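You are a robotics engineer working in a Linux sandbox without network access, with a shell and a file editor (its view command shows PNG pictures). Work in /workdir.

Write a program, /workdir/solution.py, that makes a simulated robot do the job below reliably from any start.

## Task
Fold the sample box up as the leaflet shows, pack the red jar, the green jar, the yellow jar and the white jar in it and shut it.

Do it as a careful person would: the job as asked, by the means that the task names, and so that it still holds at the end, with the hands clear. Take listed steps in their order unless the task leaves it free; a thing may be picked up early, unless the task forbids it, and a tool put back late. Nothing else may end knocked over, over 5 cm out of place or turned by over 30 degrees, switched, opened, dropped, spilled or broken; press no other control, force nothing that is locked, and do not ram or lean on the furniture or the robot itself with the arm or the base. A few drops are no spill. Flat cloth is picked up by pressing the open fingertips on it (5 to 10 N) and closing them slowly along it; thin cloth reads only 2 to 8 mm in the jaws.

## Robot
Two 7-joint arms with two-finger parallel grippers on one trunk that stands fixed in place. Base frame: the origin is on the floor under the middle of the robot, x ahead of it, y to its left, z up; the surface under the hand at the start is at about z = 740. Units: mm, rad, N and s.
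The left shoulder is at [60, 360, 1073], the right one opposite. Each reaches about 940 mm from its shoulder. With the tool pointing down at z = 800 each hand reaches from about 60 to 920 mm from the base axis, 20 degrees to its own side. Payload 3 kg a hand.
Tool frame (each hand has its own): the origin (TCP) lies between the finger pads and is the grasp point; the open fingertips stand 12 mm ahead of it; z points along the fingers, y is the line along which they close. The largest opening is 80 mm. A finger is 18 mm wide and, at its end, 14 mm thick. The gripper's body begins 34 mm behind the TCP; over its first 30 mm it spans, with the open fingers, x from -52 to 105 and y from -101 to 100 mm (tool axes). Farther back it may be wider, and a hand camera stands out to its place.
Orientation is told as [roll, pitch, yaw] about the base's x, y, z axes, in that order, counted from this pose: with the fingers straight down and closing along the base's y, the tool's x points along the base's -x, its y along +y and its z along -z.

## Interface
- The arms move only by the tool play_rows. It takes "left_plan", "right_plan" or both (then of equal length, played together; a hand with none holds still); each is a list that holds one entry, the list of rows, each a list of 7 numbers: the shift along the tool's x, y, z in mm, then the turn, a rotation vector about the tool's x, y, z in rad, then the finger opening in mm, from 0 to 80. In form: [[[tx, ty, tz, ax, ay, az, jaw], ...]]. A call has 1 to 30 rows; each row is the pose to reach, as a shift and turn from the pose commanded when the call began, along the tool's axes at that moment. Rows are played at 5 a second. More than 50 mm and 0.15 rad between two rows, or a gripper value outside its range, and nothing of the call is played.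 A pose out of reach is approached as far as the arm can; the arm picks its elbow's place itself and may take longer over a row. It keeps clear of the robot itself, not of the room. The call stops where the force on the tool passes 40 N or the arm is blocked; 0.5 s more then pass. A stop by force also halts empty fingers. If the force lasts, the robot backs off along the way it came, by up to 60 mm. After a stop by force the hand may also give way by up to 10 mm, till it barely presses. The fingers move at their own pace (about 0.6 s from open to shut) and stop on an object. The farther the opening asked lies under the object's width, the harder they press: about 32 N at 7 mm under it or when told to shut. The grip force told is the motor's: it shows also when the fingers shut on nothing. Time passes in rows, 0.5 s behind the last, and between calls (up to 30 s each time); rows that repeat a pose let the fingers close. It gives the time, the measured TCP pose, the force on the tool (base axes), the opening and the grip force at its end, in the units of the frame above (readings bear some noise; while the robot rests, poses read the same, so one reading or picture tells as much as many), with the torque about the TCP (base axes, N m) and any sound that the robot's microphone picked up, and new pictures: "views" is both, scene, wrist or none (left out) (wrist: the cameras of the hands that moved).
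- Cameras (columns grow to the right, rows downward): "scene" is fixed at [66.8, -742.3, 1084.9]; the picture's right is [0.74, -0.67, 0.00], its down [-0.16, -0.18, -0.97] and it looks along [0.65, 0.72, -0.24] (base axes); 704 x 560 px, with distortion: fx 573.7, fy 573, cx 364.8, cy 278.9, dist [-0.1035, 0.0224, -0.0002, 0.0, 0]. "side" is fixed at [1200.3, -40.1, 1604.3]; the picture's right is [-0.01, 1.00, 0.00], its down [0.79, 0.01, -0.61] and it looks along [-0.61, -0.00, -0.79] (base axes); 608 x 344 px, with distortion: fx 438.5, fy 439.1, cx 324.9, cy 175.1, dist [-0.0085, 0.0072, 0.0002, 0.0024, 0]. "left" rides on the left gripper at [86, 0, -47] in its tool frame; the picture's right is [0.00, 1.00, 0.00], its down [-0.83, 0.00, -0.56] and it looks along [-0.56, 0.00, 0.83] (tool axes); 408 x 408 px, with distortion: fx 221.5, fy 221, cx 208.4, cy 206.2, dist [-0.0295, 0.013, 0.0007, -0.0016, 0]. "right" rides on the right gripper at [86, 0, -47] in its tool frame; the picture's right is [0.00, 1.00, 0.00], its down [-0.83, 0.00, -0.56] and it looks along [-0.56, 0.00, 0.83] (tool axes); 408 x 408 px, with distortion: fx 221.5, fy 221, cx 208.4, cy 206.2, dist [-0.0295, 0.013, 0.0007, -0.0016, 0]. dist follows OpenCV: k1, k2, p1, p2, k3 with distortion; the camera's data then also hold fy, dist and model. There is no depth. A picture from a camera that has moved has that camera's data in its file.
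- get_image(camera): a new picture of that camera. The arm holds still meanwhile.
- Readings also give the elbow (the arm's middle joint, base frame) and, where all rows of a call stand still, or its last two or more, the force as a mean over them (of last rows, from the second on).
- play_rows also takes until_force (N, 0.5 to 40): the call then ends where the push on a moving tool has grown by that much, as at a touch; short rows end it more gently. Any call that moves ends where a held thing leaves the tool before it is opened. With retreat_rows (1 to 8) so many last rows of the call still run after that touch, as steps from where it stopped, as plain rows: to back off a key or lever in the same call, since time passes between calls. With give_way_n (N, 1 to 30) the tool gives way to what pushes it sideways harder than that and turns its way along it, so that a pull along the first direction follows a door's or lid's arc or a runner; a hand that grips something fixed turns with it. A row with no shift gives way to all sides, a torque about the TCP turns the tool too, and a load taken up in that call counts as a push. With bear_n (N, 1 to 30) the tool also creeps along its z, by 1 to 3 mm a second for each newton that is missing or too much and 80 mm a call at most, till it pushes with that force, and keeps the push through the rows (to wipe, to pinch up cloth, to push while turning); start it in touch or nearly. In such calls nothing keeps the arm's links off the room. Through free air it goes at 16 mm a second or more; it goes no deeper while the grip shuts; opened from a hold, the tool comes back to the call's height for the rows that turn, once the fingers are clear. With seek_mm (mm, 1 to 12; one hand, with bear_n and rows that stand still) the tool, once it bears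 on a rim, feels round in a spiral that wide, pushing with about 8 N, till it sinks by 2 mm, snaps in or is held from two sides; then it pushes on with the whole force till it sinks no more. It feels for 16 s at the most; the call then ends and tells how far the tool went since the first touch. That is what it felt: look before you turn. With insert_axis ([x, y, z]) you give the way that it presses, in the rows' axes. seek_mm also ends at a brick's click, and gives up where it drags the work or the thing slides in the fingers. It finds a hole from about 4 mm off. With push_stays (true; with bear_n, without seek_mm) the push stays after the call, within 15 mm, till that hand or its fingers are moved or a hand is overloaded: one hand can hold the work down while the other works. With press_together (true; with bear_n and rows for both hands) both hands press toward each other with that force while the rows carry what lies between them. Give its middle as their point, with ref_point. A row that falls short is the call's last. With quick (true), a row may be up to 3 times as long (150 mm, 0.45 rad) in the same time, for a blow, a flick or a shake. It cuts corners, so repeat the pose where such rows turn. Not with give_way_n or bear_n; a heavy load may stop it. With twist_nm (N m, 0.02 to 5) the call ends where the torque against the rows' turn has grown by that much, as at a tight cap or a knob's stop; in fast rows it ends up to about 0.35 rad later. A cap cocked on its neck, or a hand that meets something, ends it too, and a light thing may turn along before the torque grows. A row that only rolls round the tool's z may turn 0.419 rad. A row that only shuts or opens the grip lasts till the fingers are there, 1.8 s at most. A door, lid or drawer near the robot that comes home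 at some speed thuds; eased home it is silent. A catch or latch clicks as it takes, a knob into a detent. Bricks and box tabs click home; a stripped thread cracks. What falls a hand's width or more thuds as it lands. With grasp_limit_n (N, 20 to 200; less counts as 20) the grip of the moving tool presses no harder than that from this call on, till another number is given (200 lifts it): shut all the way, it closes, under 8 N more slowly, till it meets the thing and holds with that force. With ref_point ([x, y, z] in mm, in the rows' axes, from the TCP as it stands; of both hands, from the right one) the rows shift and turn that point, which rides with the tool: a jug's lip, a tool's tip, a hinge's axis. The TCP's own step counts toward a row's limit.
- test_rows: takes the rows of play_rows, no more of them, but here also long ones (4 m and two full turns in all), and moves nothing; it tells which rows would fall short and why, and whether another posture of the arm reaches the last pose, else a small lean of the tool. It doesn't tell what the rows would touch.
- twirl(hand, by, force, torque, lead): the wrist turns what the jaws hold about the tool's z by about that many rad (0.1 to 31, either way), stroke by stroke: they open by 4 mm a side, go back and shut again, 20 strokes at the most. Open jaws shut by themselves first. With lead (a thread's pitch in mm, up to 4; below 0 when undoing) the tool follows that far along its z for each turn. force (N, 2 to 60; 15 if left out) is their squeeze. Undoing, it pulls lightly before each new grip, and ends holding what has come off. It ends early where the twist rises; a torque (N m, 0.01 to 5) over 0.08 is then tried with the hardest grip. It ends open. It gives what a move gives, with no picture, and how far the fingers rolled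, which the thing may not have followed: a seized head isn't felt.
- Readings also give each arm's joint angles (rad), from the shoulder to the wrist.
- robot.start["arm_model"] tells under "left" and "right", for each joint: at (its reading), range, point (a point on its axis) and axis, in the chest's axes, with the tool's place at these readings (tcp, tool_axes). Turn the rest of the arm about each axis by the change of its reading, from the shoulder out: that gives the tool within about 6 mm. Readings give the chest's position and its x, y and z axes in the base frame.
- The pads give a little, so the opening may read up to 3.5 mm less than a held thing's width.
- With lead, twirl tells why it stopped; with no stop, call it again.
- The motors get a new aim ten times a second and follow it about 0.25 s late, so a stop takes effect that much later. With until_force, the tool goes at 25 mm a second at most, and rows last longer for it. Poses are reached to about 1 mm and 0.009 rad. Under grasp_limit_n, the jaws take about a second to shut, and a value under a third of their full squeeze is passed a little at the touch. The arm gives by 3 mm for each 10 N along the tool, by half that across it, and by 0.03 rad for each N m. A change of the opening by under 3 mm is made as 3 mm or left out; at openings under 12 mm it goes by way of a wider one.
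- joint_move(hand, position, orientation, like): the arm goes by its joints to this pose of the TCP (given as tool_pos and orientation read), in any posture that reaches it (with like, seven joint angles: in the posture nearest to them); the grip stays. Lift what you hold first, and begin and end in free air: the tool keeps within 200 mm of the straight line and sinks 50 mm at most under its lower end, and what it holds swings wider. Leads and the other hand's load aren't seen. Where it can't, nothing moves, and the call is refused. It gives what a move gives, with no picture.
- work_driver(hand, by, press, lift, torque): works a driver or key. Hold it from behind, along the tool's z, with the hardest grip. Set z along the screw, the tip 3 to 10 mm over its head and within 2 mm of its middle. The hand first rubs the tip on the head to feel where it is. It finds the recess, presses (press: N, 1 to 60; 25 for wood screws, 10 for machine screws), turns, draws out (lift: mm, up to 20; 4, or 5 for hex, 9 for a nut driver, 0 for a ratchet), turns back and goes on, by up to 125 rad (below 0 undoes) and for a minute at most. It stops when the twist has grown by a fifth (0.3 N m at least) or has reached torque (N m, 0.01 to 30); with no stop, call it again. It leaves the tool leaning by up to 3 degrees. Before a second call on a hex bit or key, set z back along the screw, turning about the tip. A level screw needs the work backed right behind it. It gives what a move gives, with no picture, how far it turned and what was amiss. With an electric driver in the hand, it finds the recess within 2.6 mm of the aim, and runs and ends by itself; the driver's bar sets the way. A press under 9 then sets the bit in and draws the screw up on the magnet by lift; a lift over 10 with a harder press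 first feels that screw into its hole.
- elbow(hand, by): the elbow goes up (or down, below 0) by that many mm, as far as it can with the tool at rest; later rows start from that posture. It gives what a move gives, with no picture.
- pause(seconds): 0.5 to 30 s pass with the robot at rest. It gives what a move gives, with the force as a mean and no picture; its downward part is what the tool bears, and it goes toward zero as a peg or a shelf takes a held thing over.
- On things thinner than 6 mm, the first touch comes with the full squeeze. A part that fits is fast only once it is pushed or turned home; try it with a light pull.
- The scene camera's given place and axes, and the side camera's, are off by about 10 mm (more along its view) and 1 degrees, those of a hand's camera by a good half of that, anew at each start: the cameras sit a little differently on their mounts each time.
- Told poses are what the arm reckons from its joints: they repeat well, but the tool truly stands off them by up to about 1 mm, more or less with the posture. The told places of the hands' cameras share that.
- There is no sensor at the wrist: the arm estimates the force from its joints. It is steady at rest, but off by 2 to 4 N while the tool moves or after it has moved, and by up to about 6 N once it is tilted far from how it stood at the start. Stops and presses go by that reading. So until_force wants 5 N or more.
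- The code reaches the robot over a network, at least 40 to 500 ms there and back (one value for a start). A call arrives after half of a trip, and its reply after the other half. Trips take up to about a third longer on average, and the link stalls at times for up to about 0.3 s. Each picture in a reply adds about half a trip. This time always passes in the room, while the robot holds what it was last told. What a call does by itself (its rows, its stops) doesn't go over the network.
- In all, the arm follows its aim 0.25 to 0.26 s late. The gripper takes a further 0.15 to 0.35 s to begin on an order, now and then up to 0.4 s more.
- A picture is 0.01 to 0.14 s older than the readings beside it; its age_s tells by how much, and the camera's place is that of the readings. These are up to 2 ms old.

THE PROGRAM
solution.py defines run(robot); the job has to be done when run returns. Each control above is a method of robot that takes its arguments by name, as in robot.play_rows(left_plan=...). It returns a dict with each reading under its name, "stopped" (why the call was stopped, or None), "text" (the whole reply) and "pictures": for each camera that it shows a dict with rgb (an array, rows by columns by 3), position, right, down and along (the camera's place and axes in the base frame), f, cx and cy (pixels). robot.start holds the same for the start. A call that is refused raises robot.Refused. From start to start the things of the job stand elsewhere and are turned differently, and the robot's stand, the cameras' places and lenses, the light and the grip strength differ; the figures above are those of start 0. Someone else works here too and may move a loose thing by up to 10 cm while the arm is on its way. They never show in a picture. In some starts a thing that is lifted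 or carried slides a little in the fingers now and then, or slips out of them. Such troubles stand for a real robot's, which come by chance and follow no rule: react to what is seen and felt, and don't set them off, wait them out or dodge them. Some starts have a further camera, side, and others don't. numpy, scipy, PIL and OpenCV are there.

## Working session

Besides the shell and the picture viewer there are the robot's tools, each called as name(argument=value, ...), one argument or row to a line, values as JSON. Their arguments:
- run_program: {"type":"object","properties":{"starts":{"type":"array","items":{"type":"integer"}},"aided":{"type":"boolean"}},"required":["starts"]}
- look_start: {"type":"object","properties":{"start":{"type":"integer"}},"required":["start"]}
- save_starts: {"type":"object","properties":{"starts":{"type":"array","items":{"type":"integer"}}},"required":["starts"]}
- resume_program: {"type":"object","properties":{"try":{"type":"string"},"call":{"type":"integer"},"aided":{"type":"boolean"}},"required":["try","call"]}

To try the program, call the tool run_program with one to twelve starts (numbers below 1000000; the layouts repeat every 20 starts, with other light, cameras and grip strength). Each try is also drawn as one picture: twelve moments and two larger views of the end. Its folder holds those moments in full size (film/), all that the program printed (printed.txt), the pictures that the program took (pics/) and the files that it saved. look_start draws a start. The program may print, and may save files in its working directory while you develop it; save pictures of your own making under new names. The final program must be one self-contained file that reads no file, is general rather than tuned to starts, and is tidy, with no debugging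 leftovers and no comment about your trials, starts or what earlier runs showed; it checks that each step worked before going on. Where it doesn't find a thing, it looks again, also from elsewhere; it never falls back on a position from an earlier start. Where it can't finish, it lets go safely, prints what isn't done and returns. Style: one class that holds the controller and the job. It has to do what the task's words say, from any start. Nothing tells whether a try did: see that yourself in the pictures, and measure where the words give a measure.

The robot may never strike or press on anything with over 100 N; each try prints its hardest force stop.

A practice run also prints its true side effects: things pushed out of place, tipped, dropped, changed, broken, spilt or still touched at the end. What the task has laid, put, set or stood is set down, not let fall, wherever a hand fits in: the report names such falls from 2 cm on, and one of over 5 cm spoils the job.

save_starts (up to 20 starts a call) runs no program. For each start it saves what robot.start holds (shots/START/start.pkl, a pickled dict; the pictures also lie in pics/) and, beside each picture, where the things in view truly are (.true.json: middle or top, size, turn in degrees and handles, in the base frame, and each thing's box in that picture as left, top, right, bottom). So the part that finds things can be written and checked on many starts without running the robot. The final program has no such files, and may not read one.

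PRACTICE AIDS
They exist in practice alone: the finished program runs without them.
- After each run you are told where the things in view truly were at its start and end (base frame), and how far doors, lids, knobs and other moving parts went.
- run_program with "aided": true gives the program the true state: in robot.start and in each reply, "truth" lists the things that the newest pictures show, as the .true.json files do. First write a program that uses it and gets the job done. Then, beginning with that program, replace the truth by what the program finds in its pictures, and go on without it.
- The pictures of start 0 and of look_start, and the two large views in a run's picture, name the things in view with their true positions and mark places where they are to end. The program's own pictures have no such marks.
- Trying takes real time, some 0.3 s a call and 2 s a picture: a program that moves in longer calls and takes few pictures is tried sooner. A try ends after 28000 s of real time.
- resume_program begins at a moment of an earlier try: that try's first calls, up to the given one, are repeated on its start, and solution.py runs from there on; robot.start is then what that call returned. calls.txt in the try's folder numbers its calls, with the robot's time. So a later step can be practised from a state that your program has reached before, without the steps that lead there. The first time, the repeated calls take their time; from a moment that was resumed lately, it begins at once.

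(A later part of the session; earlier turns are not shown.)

```bash
cd /workdir; cat src/c_eye.py
```

```text
    # ------------------------------------------------------------------ pictures

    def photos(self, hands=HANDS):
        return [self.develop(hand, self.note(self.robot.get_image(camera=hand))['pictures'][hand]) for hand in hands]

    def develop(self, hand, picture):
        """Prepares a hand camera's picture: how much warmer than the blue table each pixel is."""
        rgb = cv2.GaussianBlur(picture['rgb'].astype(np.float32), (0, 0), 0.7)
        light = rgb.sum(axis=2) + 15
        warmth = (rgb[..., 0] - rgb[..., 2]) / light
        level = self.table_warmth.get(hand, np.percentile(warmth, 15))
        alike = warmth[np.abs(warmth - level) < 0.03]
        if alike.size > 10000:
            level = np.median(alike)
        self.table_warmth.setdefault(hand, level)
        tint = warmth - level
        greenish = (rgb[..., 1] - (rgb[..., 0] + rgb[..., 2]) / 2) / light
        lit = light > 110
        return {'hand': hand, 'origin': vec(*picture['position']),
                'axes': np.column_stack([picture[k] for k in ('right', 'down', 'along')]),
                'focal': vec(picture['f'], picture.get('fy', picture['f'])),
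                'centre': vec(picture['cx'], picture['cy']), 'dist': picture.get('dist', [0] * 5),
                'tint': tint, 'light': light, 'greenish': greenish,
                'table': lit & (tint < 0.04) & (greenish < 0.04),
                'card': lit & (tint > 0.13) & (np.abs(greenish) < 0.045)}

    def project(self, view, points, mount=None):
        """Pixels of points in the base frame, and whether they lie ahead of the camera."""
        mount = self.mount[view['hand']] if mount is None else mount
        q = ((points - view['origin']) @ view['axes'] - mount[:3]) @ Rotation.from_rotvec(np.radians(mount[3:])).as_matrix()
        depth = np.maximum(q[..., 2], 20)
        x, y = q[..., 0] / depth, q[..., 1] / depth
        k1, k2, p1, p2, k3 = view['dist']
        r = np.minimum(x * x + y * y, 2.2)
        g = 1 + k1 * r + k2 * r ** 2 + k3 * r ** 3
        bent = np.stack([x * g + 2 * p1 * x * y + p2 * (r + 2 * x * x), y * g + p1 * (r + 2 * y * y) + 2 * p2 * x * y], -1)
        return bent * view['focal'] + view['centre'], q[..., 2] > 20

    @staticmethod
    def sample(image, pixels):
        pixels = pixels.astype(np.float32)
        return cv2.remap(image.astype(np.float32), pixels[..., 0], pixels[..., 1], cv2.INTER_LINEAR)

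    def from_above(self, view, image, height, cells=None):
        """An image of the view, laid out on the table's map as if all it shows lay at this height."""
        cells = self.cells if cells is None else cells
        pixels, ahead = self.project(view, np.dstack([cells, np.full(cells.shape[:2], TABLE + height)]))
        return self.sample(image, pixels) * ahead

    # ------------------------------------------------------------------ the box's shape

    @staticmethod
    def rims():
        """Points along each panel's outline, on both of its faces."""
        rims = {}
        for name, (_, _, _, outline) in PANELS.items():
            corners = np.array(outline, float)
            points, ways = [], []
            for a, b in zip(corners, np.roll(corners, -1, axis=0)):
                length = np.linalg.norm(b - a)
                for f in np.linspace(0, 1, int(length / 6) + 2)[:-1]:
                    points.append(a + f * (b - a))
                    ways.append((b - a) / length * (f > 0))
            flat = np.array([points, np.add(points, ways)])
            rims[name] = np.stack([np.dstack([flat, np.full(flat.shape[:2], z)]) for z in (1.2, CARD)])
        return rims

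    def shape(self, pose, angles):
        """The rim points in the base frame: panel -> array [face, point or its neighbour, number, xyz]."""
        frames = {'base': (turn(Z, pose[2]), vec(pose[0], pose[1], TABLE))}
        for name, (parent, crease, outward, _) in PANELS.items():
            if parent:
                rotation, shift = frames[parent]
                angle = angles['inner' if name == 'top' else name]      # the wall's narrow top takes half of the roll
                fold, pivot = turn(np.cross(outward, Z), angle), vec(*crease, CARD / 2)
                frames[name] = (rotation @ fold, shift + rotation @ (pivot - fold @ pivot))
        return {name: self.rim[name] @ rotation.T + shift for name, (rotation, shift) in frames.items()}

    @staticmethod
    def paint(size, polygons):
        mask = np.zeros(size, np.uint8)
        for points in polygons:
            if len(points) > 2:
                cv2.fillConvexPoly(mask, cv2.convexHull(np.round(points * 16).astype(np.int32)), 1, shift=4)
        return mask

    def silhouette(self, view, shape, scale=1):
        seen = (self.project(view, points[:, 0].reshape(-1, 3)) for points in shape.values())
        return self.paint(tuple(scale * n for n in view['tint'].shape), [scale * pixels[ahead] for pixels, ahead in seen])

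    def mismatch(self, views, pose, angles):
        """Pixels of bare table under the box's silhouette, less the pixels of card under it."""
        shape = self.shape(pose, angles)
        masks = [self.silhouette(view, shape) > 0 for view in views]
        return sum(int(v['table'][m].sum()) - int(v['card'][m].sum()) for v, m in zip(views, masks))

    def edges(self, view, shape, reach):
        """Pairs the silhouette's points with the card's edge against the table, up to `reach` pixels away.

        Gives (face, number) of each paired rim point, its outward direction in the picture, how far along
        that direction the edge lies, and the number of points that could have been paired.
        """
        mask = self.silhouette(view, shape, 2)
        pixels, ahead = self.project(view, np.concatenate(list(shape.values()), axis=2))
        way = pixels[1, 1] - pixels[1, 0]
        length = np.linalg.norm(way, axis=1)
        number = np.tile(np.flatnonzero((length > 0.1) & ahead.all(axis=(0, 1))), 2)
        normal = way[number, ::-1] * (1, -1) / length[number, None] * np.repeat([1, -1], len(number) // 2)[:, None]
        face = ((pixels[1, 0, number] - pixels[0, 0, number]) * normal).sum(axis=1) > 0
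        start = pixels[face.astype(int), 0, number]

        def across(image, offsets, scale=1):
            return self.sample(image, scale * (start[:, None] + normal[:, None] * np.asarray(offsets)[:, None]))
        cover = across(mask, [-3, -1, 1, 2.5, 4], 2)
        outer = (cover[:, :2].min(axis=1) > 0.5) & (cover[:, 2:].max(axis=1) < 0.5)
        offsets = np.arange(-reach - 2.5, reach + 3, 0.5)
        warm, card, table = (across(image, offsets) for image in (view['tint'] * view['light'], view['card'], view['table']))
        open_to_view = outer & ((card + table)[:, [0, -1]].min(axis=1) > 0.5)
        excess = warm[:, 5:-5] - (warm[:, 1:-9] + warm[:, 9:-1]) / 2
        crossing = (excess[:, :-1] > 0) & (excess[:, 1:] <= 0) & (card[:, 1:-10] > 0.5) & (table[:, 10:-1] > 0.5)
        place = offsets[5:-6] + 0.5 * excess[:, :-1] / np.maximum(excess[:, :-1] - excess[:, 1:], 1e-6)
        place = np.where(crossing, place, np.inf)
        place = place[np.arange(len(place)), np.abs(place).argmin(axis=1)]
        good = outer & np.isfinite(place)
        found = ((start * normal).sum(axis=1) + place)[good]
        return (face[good].astype(int), number[good]), normal[good], found, int((open_to_view | good).sum())

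    def fit(self, views, creases=(), calibrate=False, reaches=(6, 3, 3), within=1.5):
        """Fits the box's pose, the creases' angles and, if asked, the cameras' mounts to the card's edges.

        Gives the share of the visible silhouette that then lies on an edge.
        """
        def unpack(p):
            mounts = dict(zip(HANDS, p[-12:].reshape(2, 6))) if calibrate else self.mount
            return p[:3], {**self.angles, **dict(zip(creases, p[3:]))}, mounts

        def misses(p, pairs):
            pose, angles, mounts = unpack(p)
            points = np.concatenate(list(self.shape(pose, angles).values()), axis=2)[:, 0]
            return np.concatenate([(self.project(view, points[which], mounts[view['hand']])[0] * normal).sum(axis=1) - found
                                   for view, (which, normal, found, _) in zip(views, pairs)])
        p = np.concatenate([self.pose, [self.angles[c] for c in creases]] + [self.mount[h] for h in HANDS if calibrate])
        prior, spread = p.copy(), np.array([30, 30, 10] + [4] * len(creases) + [8, 8, 8, 1, 1, 1] * 2 * calibrate)
        leeway = np.array([np.inf] * 3 + [7] * len(creases) + [np.inf] * 12 * calibrate)
        for reach in reaches:
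            shape = self.shape(self.pose, self.angles)
            pairs = [self.edges(view, shape, reach) for view in views]
            p = least_squares(lambda q: np.concatenate([misses(q, pairs), 0.3 * (q - prior) / spread]), p,
                              bounds=(prior - leeway, prior + leeway), loss='cauchy', f_scale=reach / 5, x_scale=spread, max_nfev=15).x
            self.pose, self.angles, self.mount = unpack(p)
        return (np.abs(misses(p, pairs)) < within).sum() / max(sum(pair[3] for pair in pairs), 60)

    def search(self, views):
        """Finds the box anywhere on the table by sliding and turning its shadow, as a camera casts it, over the map."""
        maps = [(self.from_above(v, v['card'], CARD) - self.from_above(v, v['table'], CARD)).astype(np.float32) for v in views]
        best = (-np.inf, None)
        for yaw in range(0, 360, 3):
            shape, score = self.shape(vec(*self.pose[:2], yaw), self.angles), 0
            for view, image in zip(views, maps):
                eye, shadows = view['origin'], []
                for points in shape.values():
                    rays = points[:, 0].reshape(-1, 3) - eye
                    spots = eye + rays * (TABLE - eye[2]) / np.minimum(rays[:, 2:], -50)
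                    shadows.append((spots[:, 1::-1] - self.pose[1::-1]) / self.CELL + 100)
                shadow = self.paint((201, 201), shadows)
                kernel = 2.0 * shadow - cv2.dilate(shadow, np.ones((7, 7), np.uint8))
                score = score + cv2.filter2D(image, -1, kernel.astype(np.float32), borderType=cv2.BORDER_CONSTANT)
            cell = np.unravel_index(score.argmax(), score.shape)
            best = max(best, (score[cell], (*self.cells[cell], yaw)))
        self.pose = vec(*best[1])

    def read_creases(self, views, creases, expected):
        """Takes the angles of these creases that explain the views best; in doubt, those expected."""
        expected = tuple(expected[crease] for crease in creases)
        trials = itertools.product(np.arange(0, 111, 5 * len(creases)), repeat=len(creases))
        best = min(itertools.chain([expected], trials), key=lambda trial: (
            self.mismatch(views, self.pose, {**self.angles, **dict(zip(creases, trial))})
            + 4 * np.abs(np.subtract(trial, expected)).sum()))
        self.angles = {**self.angles, **dict(zip(creases, best))}

    def check_unmoved(self, *hands):
        shape = self.shape(self.pose, self.angles)
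        for view in self.photos(hands):
            under = cv2.erode(self.silhouette(view, shape), np.ones((11, 11), np.uint8)) > 0
            if view['table'][under].sum() > 0.03 * under.sum() + 300:
                raise RuntimeError('the box has been moved')

    # ------------------------------------------------------------------ the table and the jars

    @staticmethod
    def stand_out(image, grain):
        """For each cell of a map: by how much a disc of a jar's size there exceeds the ring around it."""
        radius = np.linalg.norm(np.mgrid[-24:25:grain, -24:25:grain], axis=0)
        disc, ring = radius < JAR_RADIUS - 0.5, (radius > JAR_RADIUS + 0.5) & (radius < 24.5)
        return cv2.filter2D(image.astype(np.float32), -1, disc / disc.sum() - ring / ring.sum())

    def find_jar(self, name, view):
        """How well the most lid-like patch of the jar's colour stands out, and its place."""
        tint, greenish, light = view['tint'], view['greenish'], view['light']
        ground = view['table'] | view['card']
        level = np.median(light[ground]) if ground.any() else np.inf
        colour = {'red': (greenish < -0.045) & (tint > 0.13),
                  'green': (greenish > 0.04) & (tint < 0.12),
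                  'yellow': (greenish > 0.033) & (tint > 0.2) & (light > 0.75 * level),
                  'white': (np.abs(greenish) < 0.025) & (np.abs(tint - 0.085) < 0.04) & (light > 1.08 * level)}[name]
        close = np.linalg.norm(self.cells - view['origin'][:2], axis=2) < 1.5 * (view['origin'][2] - TABLE)
        rough = self.stand_out(self.from_above(view, colour, JAR_HEIGHT), self.CELL) * close
        around = np.stack(np.meshgrid(*[np.arange(-45, 46.0)] * 2, indexing='ij'), -1)
        radius = np.linalg.norm(around, axis=2)
        best = (0, None)
        for _ in range(6):
            if rough.max() < 0.25:
                break
            middle = self.cells[np.unravel_index(rough.argmax(), rough.shape)]
            rough[np.linalg.norm(self.cells - middle, axis=2) < 16] = 0
            shade = self.from_above(view, colour * light, JAR_HEIGHT, middle + around)
            alike = np.exp(-((shade / max(np.percentile(shade[radius < 17], 65), 1) - 1) / 0.22) ** 2)
            fine = self.stand_out(alike, 1) * (radius < 20)
            place = middle + around[fine >= fine.max() - 0.01].mean(axis=0)
            on_ground = self.from_above(view, ground, JAR_HEIGHT, place + around)[(radius > 26) & (radius < 45)].mean()
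            if fine.max() > best[0] and on_ground > 0.35:
                best = (fine.max(), place)
        return best

    def map_table(self, views):
        """Notes where these views show bare table and where they show jars."""
        for view in views:
            close = np.linalg.norm(self.cells - view['origin'][:2], axis=2) < 2 * (view['origin'][2] - TABLE)
            self.bare |= close & (self.from_above(view, view['table'], 0) > 0.6)
        for name in JARS:
            match, place = max((self.find_jar(name, view) for view in views), key=lambda found: found[0])
            if match > (0.7 if name == 'white' else 0.55):      # the floor and the leaflet are white, too
                self.jars[name] = place
                self.covered |= np.linalg.norm(self.cells - place, axis=2) < 45

    def free_table(self):
        """The table's front edge, and for each y of the map how far out the table is free."""
        shape = self.shape(self.pose, dict.fromkeys(PANELS, 0.0))
        outlines = [(points[0, 0, :, 1::-1] - self.cells[0, 0, ::-1]) / self.CELL for points in shape.values()]
        self.covered |= self.paint(self.bare.shape, outlines) > 0
        bare = cv2.morphologyEx(self.bare.astype(np.uint8), cv2.MORPH_OPEN, np.ones((3, 3), np.uint8))
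        _, patches, sizes, _ = cv2.connectedComponentsWithStats(bare)
        top = np.isin(patches, 1 + np.flatnonzero(sizes[1:, cv2.CC_STAT_HEIGHT] * self.CELL > 200))
        xs, ys = self.cells[:, 0, 0], self.cells[0, :, 1]
        edge = np.percentile(xs[top.argmax(axis=0)][(np.abs(ys) < 450) & top.any(axis=0)], 35)
        blocked = (cv2.morphologyEx(bare | self.covered, cv2.MORPH_CLOSE, np.ones((9, 9), np.uint8)) == 0) & (xs[:, None] > edge + 220)
        blocked[-1] = True
        return edge, xs[blocked.argmax(axis=0)]

    # ------------------------------------------------------------------ looking

    def look_down(self, places, height=420):
        """Pictures straight down from over these places (hand -> x, y)."""
        tool = turn(Y, 34) @ NEUTRAL
        self.rise(200)
        self.move({hand: (vec(*place, TABLE + height) - tool @ CAMERA, tool, 80) for hand, place in places.items()}, rest=1)
        return self.photos(places)

    def perch(self, height, swivel=0):
        """Takes the hands over the box's two ends, from where their cameras face each other, and takes pictures."""
        self.rise(height)
        for hand, y, tool in (('left', -150, FRONT), ('right', 245, BACK)):
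            if self.aim[hand][1][2, 2] > -0.6 or abs(self.reading[hand + '_joint angles'][2]) > 1.3:
                self.rise(280)
                with contextlib.suppress(self.robot.Refused):
                    self.take_posture(hand, self.at((0, y, 280), tool))
        square = np.clip(180 - self.pose[2], -45, 45) if swivel else 0
        ways = {'left': self.at((0.7 * swivel, -130, height), turn(Z, square + swivel) @ FRONT, jaw=80),
                'right': self.at((0.7 * swivel, 245, height), turn(Z, square - swivel) @ BACK, jaw=80)}
        self.move(ways, rest=1)
        for hand in HANDS:
            if abs(self.reading[hand + '_joint angles'][2]) > 0.45:
                self.note(self.robot.elbow(hand=hand, by=250))
        return self.photos()

    def find_box(self):
        """Looks for the box from high above, from one place after another till its outline fits."""
        last_seen = self.pose
        for x, y in ((540, -200), (470, -330), (620, -100)):
            views = self.look_down({'left': (x + 20, y + 460), 'right': (x, y)})
            for _ in range(2):
                self.search(views)
            if self.fit(views, reaches=(12, 7, 4), within=5) > 0.5:
                return views
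            self.pose = last_seen
        raise RuntimeError('the box is not to be seen')

    def survey(self):
        """Finds the flat blank, uses it to calibrate the hand cameras, and maps the table."""
        views = self.find_box()
        for swivel in (150, 80, 0):
            views += self.perch(140, swivel)
        if self.fit(views, calibrate=True, reaches=(16, 10, 6, 3, 3)) < 0.75:
            self.mount = {hand: np.zeros(6) for hand in HANDS}
            raise RuntimeError('the pictures of the blank do not agree')
        self.map_table(views)
        self.views = views[-2:]
        self.fit(self.views)

    def look(self, *groups, height=140):
        """Measures the box's pose and the angles in each group of creases anew."""
        for lost in (False, True, True):
            if lost:
                self.map_table(self.find_box())
            self.views = self.perch(height)
            pose, expected = self.pose, dict(self.angles)
            for reaches in ((14, 6), (6, 3)):
                for group in groups:
                    self.read_creases(self.views, group, expected)
                self.fit(self.views, reaches=reaches)
            if self.fit(self.views, [crease for group in groups for crease in group]) > 0.6:
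                self.map_table(self.views)
                return
            self.pose, self.angles = pose, expected
        raise RuntimeError('the box does not look as it should')
```

```bash
cd /workdir; sed -n 1,330p src/d_job.py
```

```text
    # ------------------------------------------------------------------ placing the box

    def rolled(self):
        return self.angles['front'] > 75 and self.angles['inner'] > 65

    def loose_jars(self):
        return {name: place for name, place in self.jars.items() if not self.is_packed(name)}

    def work_place(self, needs):
        """The box's pose in which both arms reach it, and how much farther out it may stand.

        Each need is (how far the work reaches out beyond the box's middle, from Y, to Y).
        """
        edge, depth = self.free_table()
        x = handy = max(520, edge + 115)
        far_out, leftward, reach, ahead = (0, -85, 730, 140) if self.rolled() else (125, 150, 720, 260)
        for _ in range(2):
            lowest = SHOULDER['left'][1] - leftward - np.sqrt(max(reach ** 2 - (x + far_out - SHOULDER['left'][0]) ** 2, 0))
            highest = min([-50] + [jar[1] - ahead for jar in self.loose_jars().values() if abs(jar[0] - x) < 230])
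            y = max(min(self.pose[1], highest - 5), lowest + 5)
            ys = y - self.cells[0, :, 1]
            limit = min(depth[(ys > a) & (ys < b)].min() - out for out, a, b in (*needs, (172, -215, 215), (142, 215, 320)))
            x = max(min(handy, limit - 6), edge + 80)
        return vec(x, y, 180), np.clip(limit - x, 6, 20)

    def make_room(self, *needs):
        """Slides the box to its place of work, with nothing in the hands' way."""
        for _ in range(6):
            target, leeway = self.work_place(needs)
            self.clear_way(target)
            off = self.pose - target
            if -20 < off[0] < leeway and abs(off[1]) < 9 and abs(off[2]) < 3.5:
                return
            self.slide(target)
        raise RuntimeError('the box does not slide into place')

    def in_the_way(self, place, target):
        """Whether a jar at this place would meet the box on its way to the target, or the hands at work there."""
        point = vec(*place, TABLE)
        x, y, _ = np.abs(self.to_box(point, target) - 60 * Y)
        if x < 182 and y < (185 if self.rolled() else 308):
            return True
        for f in np.linspace(0.1, 1, 10):
            x, y, _ = self.to_box(point, self.pose + f * (target - self.pose))
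            reaches = [(90, -80)] if self.rolled() else [(138, -133), (83, -191)]
            if any(np.hypot(max(abs(x) - half, 0), max(end - y, 0)) < JAR_RADIUS + 3 and y < 340 for half, end in reaches):
                return True
        return False

    def clear_way(self, target):
        """Sets the jars that are in the way aside."""
        edge, _ = self.free_table()
        names = [name for name, place in self.loose_jars().items() if self.in_the_way(place, target)]
        for name in names:
            spots = [vec(x, y) for x in np.arange(max(edge + 70, 400), 700, 20) for y in np.arange(0, 500, 20)]
            spots.sort(key=lambda spot: np.linalg.norm(spot - self.jars[name]))
            spot = next((spot for spot in spots if not self.in_the_way(spot - (0, 45), target)
                         and all(np.linalg.norm(spot - place) > 85 for other, place in self.jars.items() if other != name)), None)
            if spot is None:
                raise RuntimeError(f'there is no room to set the {name} jar aside')
            self.set_down(spot, self.pick_up(name), lift=45)
        if names:
            self.look()

    def slide(self, target):
        """Presses on both ends of the box and draws it over the table."""
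        points = {'left': vec(0, -73, WALL) if self.rolled() else vec(0, -165, CARD), 'right': vec(0, 160, CARD)}
        tools = {'left': self.within_reach('left', points['left'], lean(0, -8) @ FRONT), 'right': lean(0, 4) @ BACK}

        def ways(poses, up):
            return {hand: [self.at(points[hand] + Z * up, tools[hand], self.foot(tools[hand]), 0, pose) for pose in poses]
                    for hand in HANDS}

        def between_hands():
            left, right = (self.measured(hand)[0] for hand in HANDS)
            return vec(*(left + right)[:2] / 2, np.degrees(np.arctan2(*(left - right)[1::-1])))
        self.move(ways([self.pose], 60))
        self.check_unmoved(*HANDS)
        self.move(ways([self.pose], 3), step=12)
        self.move(ways([self.pose], 0), step=0.6, rest=1)
        self.move(ways([self.pose], 0), rest=4, bear_n=8)
        way = target - self.pose
        way += np.clip(way * 0.3, (-5, -2, -1), (2, 2, 1))      # the arms and the pads give a little
        before = between_hands()
        with contextlib.suppress(RuntimeError):                 # if the fingertips judder, see how far the box came
            self.move(ways([self.pose + f * way for f in np.linspace(0.2, 1, 5)], 0), step=6, rest=1, bear_n=8)
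        self.pose = self.pose + between_hands() - before
        self.look()

    # ------------------------------------------------------------------ folding one panel

    def find_edge(self, hand, edge, outward, tool):
        """Feels for a flat panel's free edge with the side of the closed fingertips; gives where it is."""
        foot = self.foot(tool, toward=-outward)
        sunk = (tool @ (foot - self.foot(tool)))[2]
        outside = edge + 8 * outward + sunk * Z
        self.go(hand, self.at(outside + 30 * Z, tool, foot, 0))
        self.go(hand, self.at(outside + 2.5 * Z, tool, foot), step=8)
        if self.go(hand, self.at(outside + 0.6 * Z, tool, foot), step=0.35, until_force=5):
            self.go(hand, self.shifted(hand, 0.7 * Z, jaw=0))
        if not self.touch(hand, self.shifted(hand, -16 * outward)):
            raise RuntimeError("a panel's edge was not felt")
        return self.aimed(hand, foot)

    def lift_edge(self, hand, edge, outward, length, tool, top, press, creep=0.06, dwell=3):
        """Presses against a flat panel's edge and lifts it by friction, so that it stays a little off the table.

        Gives where on the box the edge was felt.
        """
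        foot = self.foot(tool, toward=-outward)
        found = self.find_edge(hand, edge, outward, tool)
        felt = found - self.give() @ turn(Z, self.pose[2])
        crease = found - length * outward
        self.go(hand, self.at(found - press * outward, tool, foot), step=2)
        self.go(hand, [self.at(crease + (length - press - creep * a) * swing(outward, a)[0], tool, foot)
                       for a in np.arange(2, top + 0.1, 3)], step=8, rest=5 * dwell)
        self.go(hand, self.shifted(hand, 22 * outward + 4 * Z), step=8)
        self.follow_holder()
        return felt

    def bend(self, name, place, length, tool, goal, radius, dwell=7):
        """Bends a panel that stands off the table over to `goal` degrees with the right hand and lets it spring back."""
        outward, start = PANELS[name][2], self.angles[name]
        foot, crease = self.foot(tool, toward=-outward), vec(*place, CARD / 2)
        floor = 2 + (tool @ (foot - self.foot(tool)))[2]
        drop = max(crease[2] + length * np.sin(np.radians(min(start, 16))) - floor, 1)

        def point(a):
            along, normal = swing(outward, a)
            if a >= 90:
                return crease + radius * along + 1.5 * normal
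            return (crease + (length - np.interp(a, (40, 80), (2.5, 0))) * along + np.interp(a, (40, 80), (0, 1.5)) * normal
                    - Z * np.interp(a, (16, 30, 90), (drop, max(drop, 12), length - radius)))
        outside = point(start) + 11 * outward
        outside[2] = floor if start < 24 else outside[2] - 2
        self.go('right', self.at(outside * (1, 1, 0) + 75 * Z, tool, foot, 0))
        self.go('right', self.at(outside + 20 * Z, tool, foot))
        self.go('right', self.at(outside, tool, foot), step=8)
        if start < 24 and self.touch('right', self.at(outside - 15 * outward, tool, foot)):
            crease += outward * ((self.aimed('right', foot) - crease) @ outward - length * np.cos(np.radians(15)))
        first = 15 if start < 24 else start - 3
        self.go('right', [self.at(point(a), tool, foot) for a in np.linspace(first, goal, int((goal - first) / 6) + 2)], step=10)
        self.wait(dwell)
        self.go('right', [self.at(point(a), tool, foot) for a in np.linspace(goal, 0.45 * goal, 6)], step=14)
        self.go('right', self.shifted('right', 6 * outward + 45 * Z))
        self.angles[name] = max(start, 0.63 * (goal - 12))

    def crease(self, name, place, length, tool, goal, radius, dwell=7, lifting_tool=None):
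        """Lifts a panel off the table if it still lies flat, and bends it over."""
        outward = PANELS[name][2]
        if self.angles[name] < 10:
            edge, lifting_tool = vec(*place, 0) + length * outward, tool if lifting_tool is None else lifting_tool
            self.go('right', self.at(edge + 10 * outward + 85 * Z, lifting_tool, jaw=0))
            self.lift_edge('right', edge, outward, length, lifting_tool, top=40, press=4.3)
            self.angles[name] = 17
        self.bend(name, place, length, tool, goal, radius, dwell)

    # ------------------------------------------------------------------ the leaflet's steps

    def start_side(self, side, sign):
        self.make_room(*[(245, 0, 130)] * (sign < 0))
        self.hold('left', (0, -60, CARD), lean(0, -14) @ FRONT, 80)
        self.go('right', self.at((sign * 150, 110, 100), lean(0, 12) @ BACK, jaw=0))
        self.crease(side + ' side', (sign * 86.5, 55), 53.5, lean(0, 12) @ BACK, 62, 43, dwell=4)

    def stand_side(self, side, sign, attempt):
        self.make_room(*[(245, -45, 60)] * (sign < 0))
        self.hold('left', (0, -165, CARD), lean(0, -12) @ FRONT, 80)
        self.bend(side + ' side', (sign * 86.5, 0), 53.5, lean(0, 4) @ BACK, 138 + 6 * attempt, 43)

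    def fold_ears(self, end, sy):
        """Sweeps both ears at one end of the standing sides inward, while the other hand holds the other end."""
        self.make_room()
        if sy > 0:
            hand = 'right'
            self.hold('left', (0, -165, CARD), lean(0, -12) @ FRONT, 80)
        else:
            hand = 'left'
            self.hold('right', (0, 170, CARD), lean(0, 12) @ BACK, 80)
        fingers = np.array([(9 * a, 14 * b, 0) for a in (-1, 1) for b in (-1, 1)])
        for name, sx in ((f'far {end} ear', -1), (f'near {end} ear', 1)):
            def pose(a, up=0, sx=sx):
                along, normal = (turn(Z, sx * sy * a) @ way for way in (sy * Y, sx * X))
                tool = lean(sx * np.interp(a, (45, 100), (17, 0)), sy * np.interp(a, (-10, 40), (8, 16))) @ NEAR
                corners = fingers @ tool.T
                height = np.interp(a, (30, 60, 100), (5, 9, 18)) + up - corners[:, 2].min()
                return self.at(vec(sx * 88, sy * 73.2, height) + 38 * along + (1.5 - (corners @ normal).min()) * normal, tool, jaw=0)
            if self.angles[name] < 70:
                self.go(hand, pose(-18, 75))
                self.go(hand, pose(-18), step=15)
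                self.go(hand, [pose(a) for a in np.linspace(-5, 150, 20)], step=12)
                self.wait(6)
                self.go(hand, [pose(a) for a in np.linspace(150, 72, 7)], step=14)
                self.go(hand, pose(72, 70))
                self.angles[name] = 87

    def pinch_near_side(self):
        """Takes the near side between the right hand's fingers and holds it upright."""
        def pose(a, back=0, jaw=None):
            tilt = lean(90 - a, 0)
            tool = tilt @ lean(0, 30) @ BACK
            return self.at(vec(86.5, 40, 1.5) + 30.5 * tilt[:, 2] - back * tool[:, 2], tool, jaw=jaw)
        start = min(self.angles['near side'], 89)
        self.go('right', pose(start, 70, 36))
        self.check_unmoved('right')
        self.go('right', pose(start), step=15)
        if not 1 < self.grip('right', 0) < 7:
            raise RuntimeError('the near side is not between the fingers')
        self.go('right', [pose(a) for a in np.linspace(start, 89, 5)], rest=2)
        self.holder, self.held_at, self.push = 'right', self.measured('right')[0], 0

    def raise_front(self):
        """Pushes the front wall up against the ears and the inner wall on over them, with the back of one finger."""
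        def pose(x, y, z, jaw):
            return self.at((x, y, z), NEAR, vec(0, -jaw / 2 - 14, 12), jaw)
        if self.angles['front'] + self.angles['inner'] < 10:
            felt = self.lift_edge('left', vec(48, -191, 0), -Y, 113, NEAR, top=53, press=2, creep=0.1, dwell=2)
            self.pose = vec(*self.to_base(Y * np.clip(felt[1] + 189.5, -2.5, 2.5))[:2], self.pose[2])
            self.go('left', self.at((48, -215, 85), NEAR))
        self.go('left', pose(48, -203, 70, 0))
        self.go('left', pose(48, -200, 14, 0), step=12)
        way = []
        for a in range(16, 73, 4):
            _, y, z = vec(0, -76.5, -15.5) + (114 - 0.05 * a) * swing(-Y, a)[0]
            way.append(pose(48, y, z, np.interp(a, (32, 60), (0, 64))))
        self.go('left', way, step=8)
        self.go('left', [pose(np.interp(y, (-110, -40), (48, 0)), y, z, 64) for y, z in (
            (-92, 94), (-76, 97), (-62, 97), (-50, 93), (-40, 86), (-30, 76), (-24, 68), (-20, 61))], step=5)

    def astride(self, outside, inside, height):
        """The left hand over the front wall, with the inner faces of its fingers at these two Y."""
        return self.at((0, (inside + outside) / 2, height), NEAR, jaw=inside - outside)

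    def close_wall(self, first=8):
        """One finger presses the inner wall down while the other comes up behind the front wall; then both push it home."""
        for a in range(first, 65, 8):
            along, normal = swing(Y, -a)
            _, inside, z = vec(0, -74, WALL) + np.interp(a, (8, 56), (38, 46)) * along - 2 * normal
            self.go('left', self.astride(-79.5 - np.interp(a, (16, 32), (18, 0)) * (first == 8), inside, z), step=3, rest=2)
        self.seat_tabs()

    def seat_tabs(self):
        """Pinches the two walls together, then lets a lighter pinch slip down them till the tabs click into their slots."""
        for light in (8, 6, 7):
            for jaw in (23, 19, 15, 11):
                self.go('left', self.astride(-79.5, jaw - 79.5, 18 - 0.08 * jaw), step=3, rest=3)
            for _ in range(4):              # the tabs may catch on the floor; each new pinch lets them ride on
                self.go('left', self.at((0, -74.3, 18), NEAR, jaw=0), rest=4)
                width = self.reading['left_gripper_width']
                if width < 11:
                    break
                self.grip('left', width + 3)
            self.go('left', self.at((0, -74, 13), NEAR), step=0.7)
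            self.grip('left', light)
            self.go('left', self.at((0, -74, 1), NEAR), step=0.6, rest=5)
            if self.clicks >= 2:
                self.grip('left', 20)
                self.go('left', self.at((0, -74, -2), NEAR), step=0.6, rest=10)     # the palm levels the wall's top
                return
            self.grip('left', 16)

    def roll_front(self):
        """Rolls the front wall over the ears, while the right hand holds the box by its near side."""
        self.make_room()
        self.go('left', self.at((48, -215, 110), NEAR, jaw=0))
        self.pinch_near_side()
        if self.angles['inner'] < 35:
            self.raise_front()
            self.close_wall()
        else:                       # it was rolled before and has sprung open
            self.go('left', [self.astride(-132, -52, 110), self.astride(-132, -52, 90)])
            self.go('left', [self.astride(-132, -52, 70), self.astride(-132, -52, 36)], step=12)
            self.go('left', [self.astride(-100, -20, 38), self.astride(-79.5, 0, 42), self.astride(-79.5, 0, 50),
                             self.astride(-79.5, -36, 50)], step=4, rest=5)
            self.close_wall(first=24)
        self.grip('left', 40)
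        self.go('left', self.shifted('left', 90 * Z))
        self.grip('right', 36)
        position, orientation = self.aim['right']
        self.go('right', (position - 90 * orientation[:, 2], orientation, None))
        self.angles.update({'front': 90, 'inner': 90, 'near side': 89, 'far side': 89, 'near front ear': 90, 'far front ear': 90})

    def look_at_wall(self):
        if self.clicks >= 2:
            self.angles.update({'front': 90, 'inner': 90, 'near side': 89, 'far side': 89})
            self.look()
        else:
            self.look(['front', 'inner'], ['near side'], ['far side'])

    def lock_tabs(self):
        """Takes the rolled wall between the fingers once more to seat its tabs."""
        self.go('left', self.astride(-94, -24, 90))
        self.check_unmoved('left')
        self.go('left', self.astride(-94, -24, 20), step=8)
        self.go('left', [self.astride(-79.5, -40, 20), self.astride(-79.5, -52, 16)], step=2)
        self.seat_tabs()
        self.grip('left', 40)
        self.go('left', self.shifted('left', 90 * Z))

    def hold_lid(self):
        self.hold('left', (0, 152, CARD), lean(0, -18) @ FRONT, 50)

    def fold_wing(self, side, sign, attempt):
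        self.make_room(*[(236, 205, 305)] * (sign < 0))
        self.hold_lid()
        self.crease(side + ' wing', (sign * 82, 243), 45.5, lean(0, 20) @ BACK, 158 + 4 * attempt, 32)

    def fold_flap(self, attempt):
        self.make_room()
        self.hold_lid()
        self.go('right', self.at((0, 335, 120), lean(0, 10) @ BACK, jaw=0))
        self.crease('flap', (0, 272.5), 44.5, lean(0, 20) @ BACK, 122 + 8 * attempt, 33, lifting_tool=NEAR)

    # ------------------------------------------------------------------ the jars

    def is_packed(self, name):
        if name not in self.jars or not self.rolled():
            return False
        x, y, _ = self.to_box(vec(*self.jars[name], TABLE))
        return abs(x) < 68 and abs(y) < 56

    def find_jars(self, names):
        """Looks for these jars afresh, from one place after another till all are found."""
        for name in names:
            self.jars.pop(name, None)
        for place in ((540, 230), (self.pose[0], self.pose[1] + 90), (680, 260), (440, 400), (640, 80)):
            self.map_table(self.look_down({'left': place}, 330))
            if all(name in self.jars for name in names):
                return
        raise RuntimeError('a jar is not to be seen')
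```

```bash
cd /workdir; sed -n '331,$p' src/d_job.py; cat src/z_dev.py; cat dev/mk dev/x; cat /tmp/p.py
```

```text
    def grip_for(self, name):
        """The left hand's orientation (base frame) in which its fingers keep clearest of the other jars and the box."""
        place = self.jars[name]

        def room(yaw):
            gaps = [48]
            for finger in (place + s * 35 * turn(Z, yaw)[:2, 0] for s in (-1, 1)):
                gaps += [np.linalg.norm(finger - other) for key, other in self.jars.items() if key != name]
                x, y, _ = self.to_box(vec(*finger, TABLE))
                gaps.append(max(abs(x) - 90, -80 - y) + JAR_RADIUS)
            return min(gaps) - 0.02 * abs(yaw - 10)
        tool = turn(Z, max(range(-30, 151, 10), key=room) + 180 - self.pose[2]) @ FRONT
        return turn(Z, self.pose[2]) @ self.within_reach('left', self.to_box(vec(*place, TABLE)), tool)

    def still_there(self, name, height, within):
        """Brings the open left hand over a jar, looks, and tells whether the jar is near where it was."""
        tool = self.grip_for(name)
        expected = self.jars.pop(name)
        self.go('left', [(vec(*expected, TABLE + z), tool, 60) for z in (max(height, 100), height)], step=30, rest=1)
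        self.map_table(self.photos(['left']))
        return name in self.jars and np.linalg.norm(self.jars[name] - expected) < within

    def pick_up(self, name):
        """Takes a jar from the table with the left hand; gives the orientation that it is held in."""
        doubted = np.zeros(2)
        for _ in range(6):
            self.rise(120)
            if name not in self.jars:
                self.find_jars([name])
            if self.still_there(name, 135, 15):
                place = self.jars[name]
                if np.linalg.norm(place - doubted) < 4 or self.still_there(name, 58, 5):
                    break
                doubted = place
                self.jars.setdefault(name, place)
        else:
            raise RuntimeError(f'the {name} jar is not where it was seen')
        tool, place = self.aim['left'][1], vec(*self.jars[name], TABLE + GRASP)
        self.go('left', (place + 26 * Z, tool, 60), step=25)
        if self.touch('left', (place, tool, 60), force=8) or not 34 < self.grip('left', 0) < 42:
            self.jars.pop(name)
            raise RuntimeError(f'the {name} jar is not between the fingers')
        self.carried = name
        return tool

    def set_down(self, place, tool, floor=0, lift=0):
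        """Carries the held jar to a place, lowers it till it stands, and lets go."""
        spot = vec(*place, TABLE + GRASP + floor)
        position, orientation = self.aim['left']
        height = max(position[2], TABLE + GRASP + lift)
        self.go('left', [(vec(*position[:2], height), orientation, 0), (vec(*place, height), tool, 0)], step=25)
        stands = self.touch('left', (spot - 3 * Z, tool, 0), force=7)
        if stands and self.aim['left'][0][2] > spot[2] + 16:
            self.go('left', (vec(*place, height), tool, 0), step=15)
            raise RuntimeError(f'something is under the {self.carried} jar')
        self.jars[self.carried], self.carried = vec(*place), None
        self.go('left', self.shifted('left', 0.7 * Z))
        self.grip('left', 47)
        self.go('left', self.shifted('left', 90 * Z), step=25)

    def pack(self, name):
        others = [self.to_box(vec(*self.jars[other], TABLE))[:2] for other in JARS if other != name and self.is_packed(other)]

        def room(slot):
            fingers = [slot + (s * 30, 0) for s in (-1, 1)]
            return min([min(np.linalg.norm(slot - other) - 44, *(np.linalg.norm(f - other) - 28 for f in fingers)) for other in others] + [0])
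        slots = [vec(x, y) for y in (26, -22) for x in (-32, 32)] + [vec(x, y) for y in range(-34, 39, 6) for x in range(-40, 41, 5)]
        slot = max(slots, key=room)
        tool = self.pick_up(name)
        if tool[2, 2] > -0.997:         # held aslant, far out: bring it nearer and take it anew
            toward = SHOULDER['left'] - self.jars[name]
            spots = (self.jars[name] + turn(Z, a)[:2, :2] @ toward * f for f in (0.12, 0.2, 0.3) for a in (0, -30, -60))
            spot = max(spots, key=lambda s: min([np.linalg.norm(s - p) for n, p in self.jars.items() if n != name] + [80]))
            self.set_down(spot, tool, lift=45)
            self.pick_up(name)
        self.set_down(self.to_base(vec(*slot, 0))[:2], turn(Z, self.pose[2]) @ FRONT, floor=CARD, lift=72)

    def check_packed(self):
        """Looks into the box from above and keeps as packed only the jars that are seen there."""
        self.jars = self.loose_jars()
        self.rise(140)
        self.go('left', self.at((0, 10, 190), FRONT, jaw=80), rest=1)
        self.map_table(self.photos(['left']))

    # ------------------------------------------------------------------ shutting the lid

    def crease_back_wall(self):
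        """Lifts the lid by its flap till the back wall has taken a set and stays off the table."""
        flap = self.angles['flap']

        def pose(a, bow=0, back=0, jaw=None):
            tool = turn(X, a + bow + flap - 90) @ NEAR
            point = vec(0, 76.5, 1.5) + sum(length * swing(Y, b)[0] for length, b in ((53, a), (143, a + bow), (22, a + bow + flap)))
            return self.at(point - back * tool[:, 2], tool, jaw=jaw)
        self.go('right', pose(0, back=90, jaw=40))
        self.go('right', pose(0), step=20)
        if not 1 < self.grip('right', 0) < 7:
            raise RuntimeError('the flap is not between the fingers')
        self.go('right', [pose(a, min(11, 0.4 * a)) for a in range(4, 65, 4)], step=20)
        self.wait(5)
        if self.reading['right_gripper_width'] < 1:
            raise RuntimeError('the flap slipped from the fingers')
        self.go('right', [pose(56, 11), pose(48, 11), pose(50), pose(42), pose(34)], step=20)
        self.grip('right', 50)
        self.go('right', pose(34, back=50))
        self.go('right', self.shifted('right', 80 * Y, jaw=0))

    def behind_lid(self, point, normal, slant, jaw):
        """Puts the right hand's leading fingertip against the lid's outer face."""
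        tool = lean(0, slant) @ NEAR
        middle = vec(0, jaw / 2 + 7, 12)
        return self.at(point + normal * 7 * abs(tool[:, 1] @ normal), tool, middle, jaw)

    def cupping(self, gap):
        """The wide open right hand: one finger behind the back wall, the other on the lid, open by `gap` degrees."""
        a = np.radians(gap)
        slant = gap + np.degrees(np.arcsin((1.5 - 1.8 * np.sin(a) + 10.5 * np.cos(a)) / 80))
        return self.at((0, 78.3, 44), lean(0, slant) @ NEAR, vec(0, -40, 12), 80)

    def raise_lid(self):
        """Pushes the lid up from behind till the back wall stands, then on over the box."""
        def rising(a, radius, slant=48, jaw=0):
            along, normal = swing(Y, a)
            return self.behind_lid(vec(0, 76.5, 1.5) + radius * along + 1.5 * normal, normal, slant, jaw)

        def closing(gap):
            along, normal = swing(Y, 180 - gap)
            point = vec(0, 76.5, 54.5) + np.interp(gap, (55, 90), (86, 119)) * along + 1.5 * normal
            return self.behind_lid(point, normal, np.interp(gap, (55, 90), (61, 55)), 80)
        self.go('right', [rising(30, 250), rising(22, 215), rising(22, 180)])
        self.go('right', [rising(a, np.interp(a, (40, 90), (180, 172)), np.interp(a, (50, 90), (48, 55)), np.interp(a, (50, 90), (0, 80)))
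                          for a in np.linspace(26, 90, 13)], step=15)
        self.go('right', [closing(gap) for gap in range(90, 59, -6)], step=15)
        self.go('right', [self.cupping(gap) for gap in (55, 50, 45, 40, 36, 32)], step=5)

    def tuck_flap(self, tool):
        """Bends the flap in with the left hand, lowers it behind the front wall, and presses the lid home."""
        def pushing(gap, droop):
            along, normal = swing(Y, 180 + droop)
            edge = vec(0, 76.5, 54.5) + 143 * swing(Y, 180 - gap)[0]
            return self.at(edge + 26 * along + (1.5 + 9 * abs(tool[:, 0] @ normal)) * normal, tool, jaw=70)
        self.aim['left'] = self.measured('left')
        self.go('left', [self.shifted('left', (0, -5, 12)), self.shifted('left', (0, -45, 20))], step=10)
        self.aim['left'] = self.measured('left')
        self.go('right', [self.cupping(gap) for gap in (28, 24)], step=5)
        position, orientation, _ = pushing(24, 36)
        self.go('left', [(position - 25 * turn(Z, self.pose[2])[:, 1], orientation, None), pushing(24, 36)], step=10)
        self.go('left', [pushing(24, droop) for droop in (42, 48, 54, 60, 66, 72, 78, 82, 86)], step=5)
        gaps = (22, 20, 18, 16.5, 15.5)
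        self.move({'left': [pushing(gap, np.interp(gap, (15.5, 24), (88, 86))) for gap in gaps],
                   'right': [self.cupping(gap) for gap in gaps]}, step=3)
        self.go('left', [self.shifted('left', (0, -12, 2)), self.shifted('left', (0, -60, 30))], step=6)
        if self.go('right', [self.cupping(gap) for gap in (12, 8, 5, 3)], step=2, until_force=22):
            raise RuntimeError('the lid catches on something')
        self.go('right', [self.cupping(gap) for gap in (1.5, 0.3)], step=2, until_force=20)
        self.wait(5)
        self.go('right', [self.shifted('right', (0, 3, 3)), self.shifted('right', (0, 10, 60))], step=4)

    def shut(self):
        flat = self.angles['back'] < 15
        if flat:
            self.make_room()
        tool = lean(0, -70) @ BACK      # nearly level, so that the lid can come down over the hand
        self.rise(270)
        self.take_posture('left', self.at((0, -150, 270), tool), wrist=(1.6, 1.1, 0.7))
        self.hold('left', (0, -70, WALL), tool, 70, 13)
        self.angles.update(back=max(self.angles['back'], 27))
        if flat:
            self.crease_back_wall()
        else:
            self.go('right', self.at((0, 330, 230), lean(0, 30) @ NEAR, jaw=0))
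        self.raise_lid()
        self.angles.update(back=90, lid=90, flap=88)
        self.tuck_flap(tool)

    def is_shut(self):
        return self.angles['back'] > 78 and self.angles['back'] + self.angles['lid'] > 172.5

    # ------------------------------------------------------------------ the job

    def steps(self):
        """Each step: what it is for, what does it, what measures the outcome, and whether it is done."""
        def measuring(*groups, **options):
            return lambda: self.look(*groups, **options)

        def above(angle, *creases):
            return lambda: all(self.angles[crease] > angle for crease in creases)
        yield 'find the blank', lambda _: self.survey(), lambda: None, lambda: bool(self.views)
        for side, sign in (('near', 1), ('far', -1)):
            yield (f'lift the {side} side', lambda _, s=(side, sign): self.start_side(*s),
                   measuring([side + ' side']), above(23, side + ' side'))
        for side, sign in (('far', -1), ('near', 1)):
            yield (f'stand the {side} side up', lambda n, s=(side, sign): self.stand_side(*s, n),
                   measuring([side + ' side']), above(70, side + ' side'))
        for end, sign in (('back', 1), ('front', -1)):
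            ears = (f'near {end} ear', f'far {end} ear')
            yield (f'fold the {end} ears in', lambda _, s=(end, sign): self.fold_ears(*s),
                   measuring(['near side'], ['far side'], ears[:1], ears[1:]), above(70, *ears))
        yield ('roll the front wall over the ears', lambda _: self.roll_front(), self.look_at_wall, self.rolled)
        yield 'lock the tabs', lambda _: self.lock_tabs(), self.look_at_wall, lambda: self.clicks >= 2
        for side, sign in (('far', -1), ('near', 1)):
            yield (f'fold the {side} wing', lambda n, s=(side, sign): self.fold_wing(*s, n),
                   measuring([side + ' wing']), above(87, side + ' wing'))
        yield 'fold the flap', self.fold_flap, measuring(['flap']), above(60, 'flap')
        for name in JARS:
            yield (f'pack the {name} jar', lambda _, n=name: self.pack(n),
                   lambda: (self.look(), self.check_packed()), lambda n=name: self.is_packed(n))
        yield 'shut the lid', lambda _: self.shut(), measuring(['back', 'lid'], height=250), self.is_shut

    def succeeds(self, what, action):
        try:
            action()
        except (RuntimeError, self.robot.Refused) as trouble:
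            print(f'{what}: {trouble}')
            self.let_go()
            return False
        return True

    def achieve(self, what, act, measure, done):
        """Works at one step till its outcome is seen; gives up after five tries or if nothing can be seen."""
        for attempt in range(5):
            if done():
                return True
            self.succeeds(what, lambda: act(attempt))
            if not (self.succeeds(what, measure) or self.succeeds(what, measure)):
                return False
        return done()

    def run(self):
        steps = list(self.steps())
        for number, step in enumerate(steps):
            if not self.achieve(*step):
                print('Not done:', '; '.join(what for what, *_ in steps[number:]))
                return
        print('The box is folded, packed and shut.')


def run(robot):
    BoxPacker(robot).run()


# ---- development only
import pickle, traceback
SHORT = {'left side':'far side','right side':'near side','left front ear':'far front ear','right front ear':'near front ear','left back ear':'far back ear','right back ear':'near back ear','front wall':'front','inner wall':'inner','back wall':'back','lid':'lid','left lid wing':'far wing','right lid wing':'near wing','lid flap':'flap'}
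def ab(n): return ''.join(w[0] for w in n.split()) if ' ' in n else n[:3]
def fm(v,n=1): return '('+','.join(f'{x+0:.{n}f}' for x in v)+')'
class Spy:
    def __init__(s, robot, dev): s.r=robot; s.dev=dev; s.start=robot.start; s.Refused=robot.Refused; s.n=0
    def __getattr__(s, k):
        def f(**kw):
            s.n+=1; r=getattr(s.r,k)(**kw); d=s.dev
            for t in r.get('truth') or []: d.T[t['name']]=t; d.Tn[t['name']]=s.n
            st=r.get('stopped')
            who='<'.join(f.name for f in traceback.extract_stack()[-2:-7:-1] if f.name not in('move','go','<lambda>','run'))
            open('trace.txt','a').write(f"{s.n} {r.get('t')} {k} {who} "+' '.join(f"{h[0].upper()}{fm(d.to_box(np.array(r[h+'_tool_pos'])))}F{fm(np.array(r[h+'_wrist_force'])@turn(Z,d.pose[2]),0)}w{r[h+'_gripper_width']:.0f}q{r[h+'_joint angles'][2]:.1f}" for h in HANDS if h+'_tool_pos' in r)+f" {(st or '')[:90]} {r.get('heard') or ''}\n")
            if st and 'changed' not in st: d.log('  stop',who,st[:100])
            tx=str(r.get('text'))
            if 'out of reach' in tx and k!='elbow': d.log('  TEXT',who,[l.replace('out of reach, approached as far as the arm can','')[:120] for l in tx.splitlines() if 'out of reach' in l])
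            if r.get('heard'): d.log('  heard',r['heard'])
            return r
        return f
class Dev(BoxPacker):
    def __init__(s, robot):
        s.T={}; s.Tn={}; s.q=None; s.jm={}; super().__init__(Spy(robot,s))
    def log(s,*a): open('log.txt','a').write(f"[{s.robot.n} {s.reading.get('t',0):.0f}s] "+' '.join(map(str,a))+'\n')
    def fit(s,*a,**k): s.q=super().fit(*a,**k); return s.q
    def find_jar(s,n,v):
        r=super().find_jar(n,v); s.jm[n]=r[0]; return r
    def still_there(s,n,h,w):
        r=super().still_there(n,h,w); t=s.T.get(n+' jar')
        s.log('  there',n,h,r,'%.2f'%s.jm[n],fm(s.jars[n]-t['centre'][:2]) if t and n in s.jars else ''); return r
    def report(s,tag,creases=()):
        o=f'{tag} q{s.q:.2f} {fm(s.pose,0)}'; b=s.T.get('sample box')
        if b: o+=f" err{fm((s.pose[:2]-b['centre'][:2])@turn(Z,s.pose[2])[:2,:2])}y{(s.pose[2]-b['yaw']+180)%360-180:.1f}"+(f" tilt{b['tilt']}" if b['tilt'] else '')
        for k,v in SHORT.items():
            t=s.T.get('sample box '+k,{}).get('now')
            if v in creases or (t is not None and s.Tn['sample box '+k]>=s.robot.n-1 and abs(t-s.angles[v])>7): o+=f" {ab(v)}={s.angles[v]:.0f}"+(f"/{t:.0f}" if t is not None else '')
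        s.log(o)
        pickle.dump({k:getattr(s,k) for k in KEEP},open(f'state_{s.robot.n:03d}.pkl','wb'))
    def jarlog(s):
        s.log('  jars',*[f"{n[0]}{fm(p-s.T[n+' jar']['centre'][:2],0) if n+' jar' in s.T else fm(p,0)}" for n,p in s.jars.items()])
    def survey(s):
        try: super().survey()
        finally:
            s.report('survey'); e,d=s.free_table(); s.log('  mount',*[fm(m) for m in s.mount.values()],'edge',e,'depth',fm(d[40:230:20],0)); s.jarlog()
    def look(s,*g,**k):
        try: super().look(*g,**k)
        finally: s.report('look',[c for x in g for c in x])
    def slide(s,t): s.log('  slide',fm(t,0)); super().slide(t)
    def set_down(s,p,*a,**k): s.log('  set',s.carried,fm(p,0)); super().set_down(p,*a,**k)
    def let_go(s):
        import sys; s.log('  TROUBLE',sys.exc_info()[1]); super().let_go()
    def steps(s):
        for what,act,m,done in list(super().steps())[FIRST:LAST]:
            def a(n,what=what,act=act): s.log('==',what,n or ''); act(n)
            yield what,a,m,done
KEEP=('clicks','mount','table_warmth','bare','covered','pose','angles','jars')
FIRST,LAST,STATE=0,99,None
def run(robot):
    d=Dev(robot)
    if STATE:
        import base64,zlib
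        for k,v in pickle.loads(zlib.decompress(base64.b64decode(STATE))).items(): setattr(d,k,v)
    d.run(); d.log('end')
#!/bin/bash
# mk [final] | mk FIRST LAST [state.pkl]
cd /workdir; cat src/a_head.py src/b_arm.py src/c_eye.py src/d_job.py > solution.py
[ "$1" = final ] && exit
cat src/z_dev.py >> solution.py
[ -n "$1" ] && echo "FIRST,LAST=$1,$2" >> solution.py
[ -n "$3" ] && python3 -c "
import base64,zlib,sys; print('STATE=%r'%base64.b64encode(zlib.compress(open('$3','rb').read())))" >> solution.py
python3 -c "import ast;ast.parse(open('solution.py').read())"
#!/bin/bash
# x state.pkl < experiment body (function body using s)
cd /workdir; dev/mk 0 0 $1
{ cat <<'F'
def tr(s,tag,*names,cam='scene'):
    s.robot.get_image(camera=cam); r=s.reading
    s.log(tag,*[f"{ab(n)}={s.T.get('sample box '+n,{}).get('now')}" for n in names],*[f"{h[0].upper()}{fm(s.to_box(s.measured(h)[0]))}F{fm(np.array(r[h+'_wrist_force'])@turn(Z,s.pose[2]),0)}w{r[h+'_gripper_width']:.1f}" for h in HANDS])
def experiment(s):
F
sed 's/^/    /'; echo "Dev.run=experiment"; } >> solution.py
python3 -c "import ast;ast.parse(open('solution.py').read())"
import re
def sub(f,a,b,n=1):
    s=open('src/'+f).read(); assert s.count(a)>=1,(f,a); assert n!=1 or s.count(a)==1,(f,a,s.count(a)); open('src/'+f,'w').write(s.replace(a,b))
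def between(f,a,b,new):
    s=open('src/'+f).read(); i=s.index(a); j=s.index(b,i); open('src/'+f,'w').write(s[:i]+new+s[j:])
```

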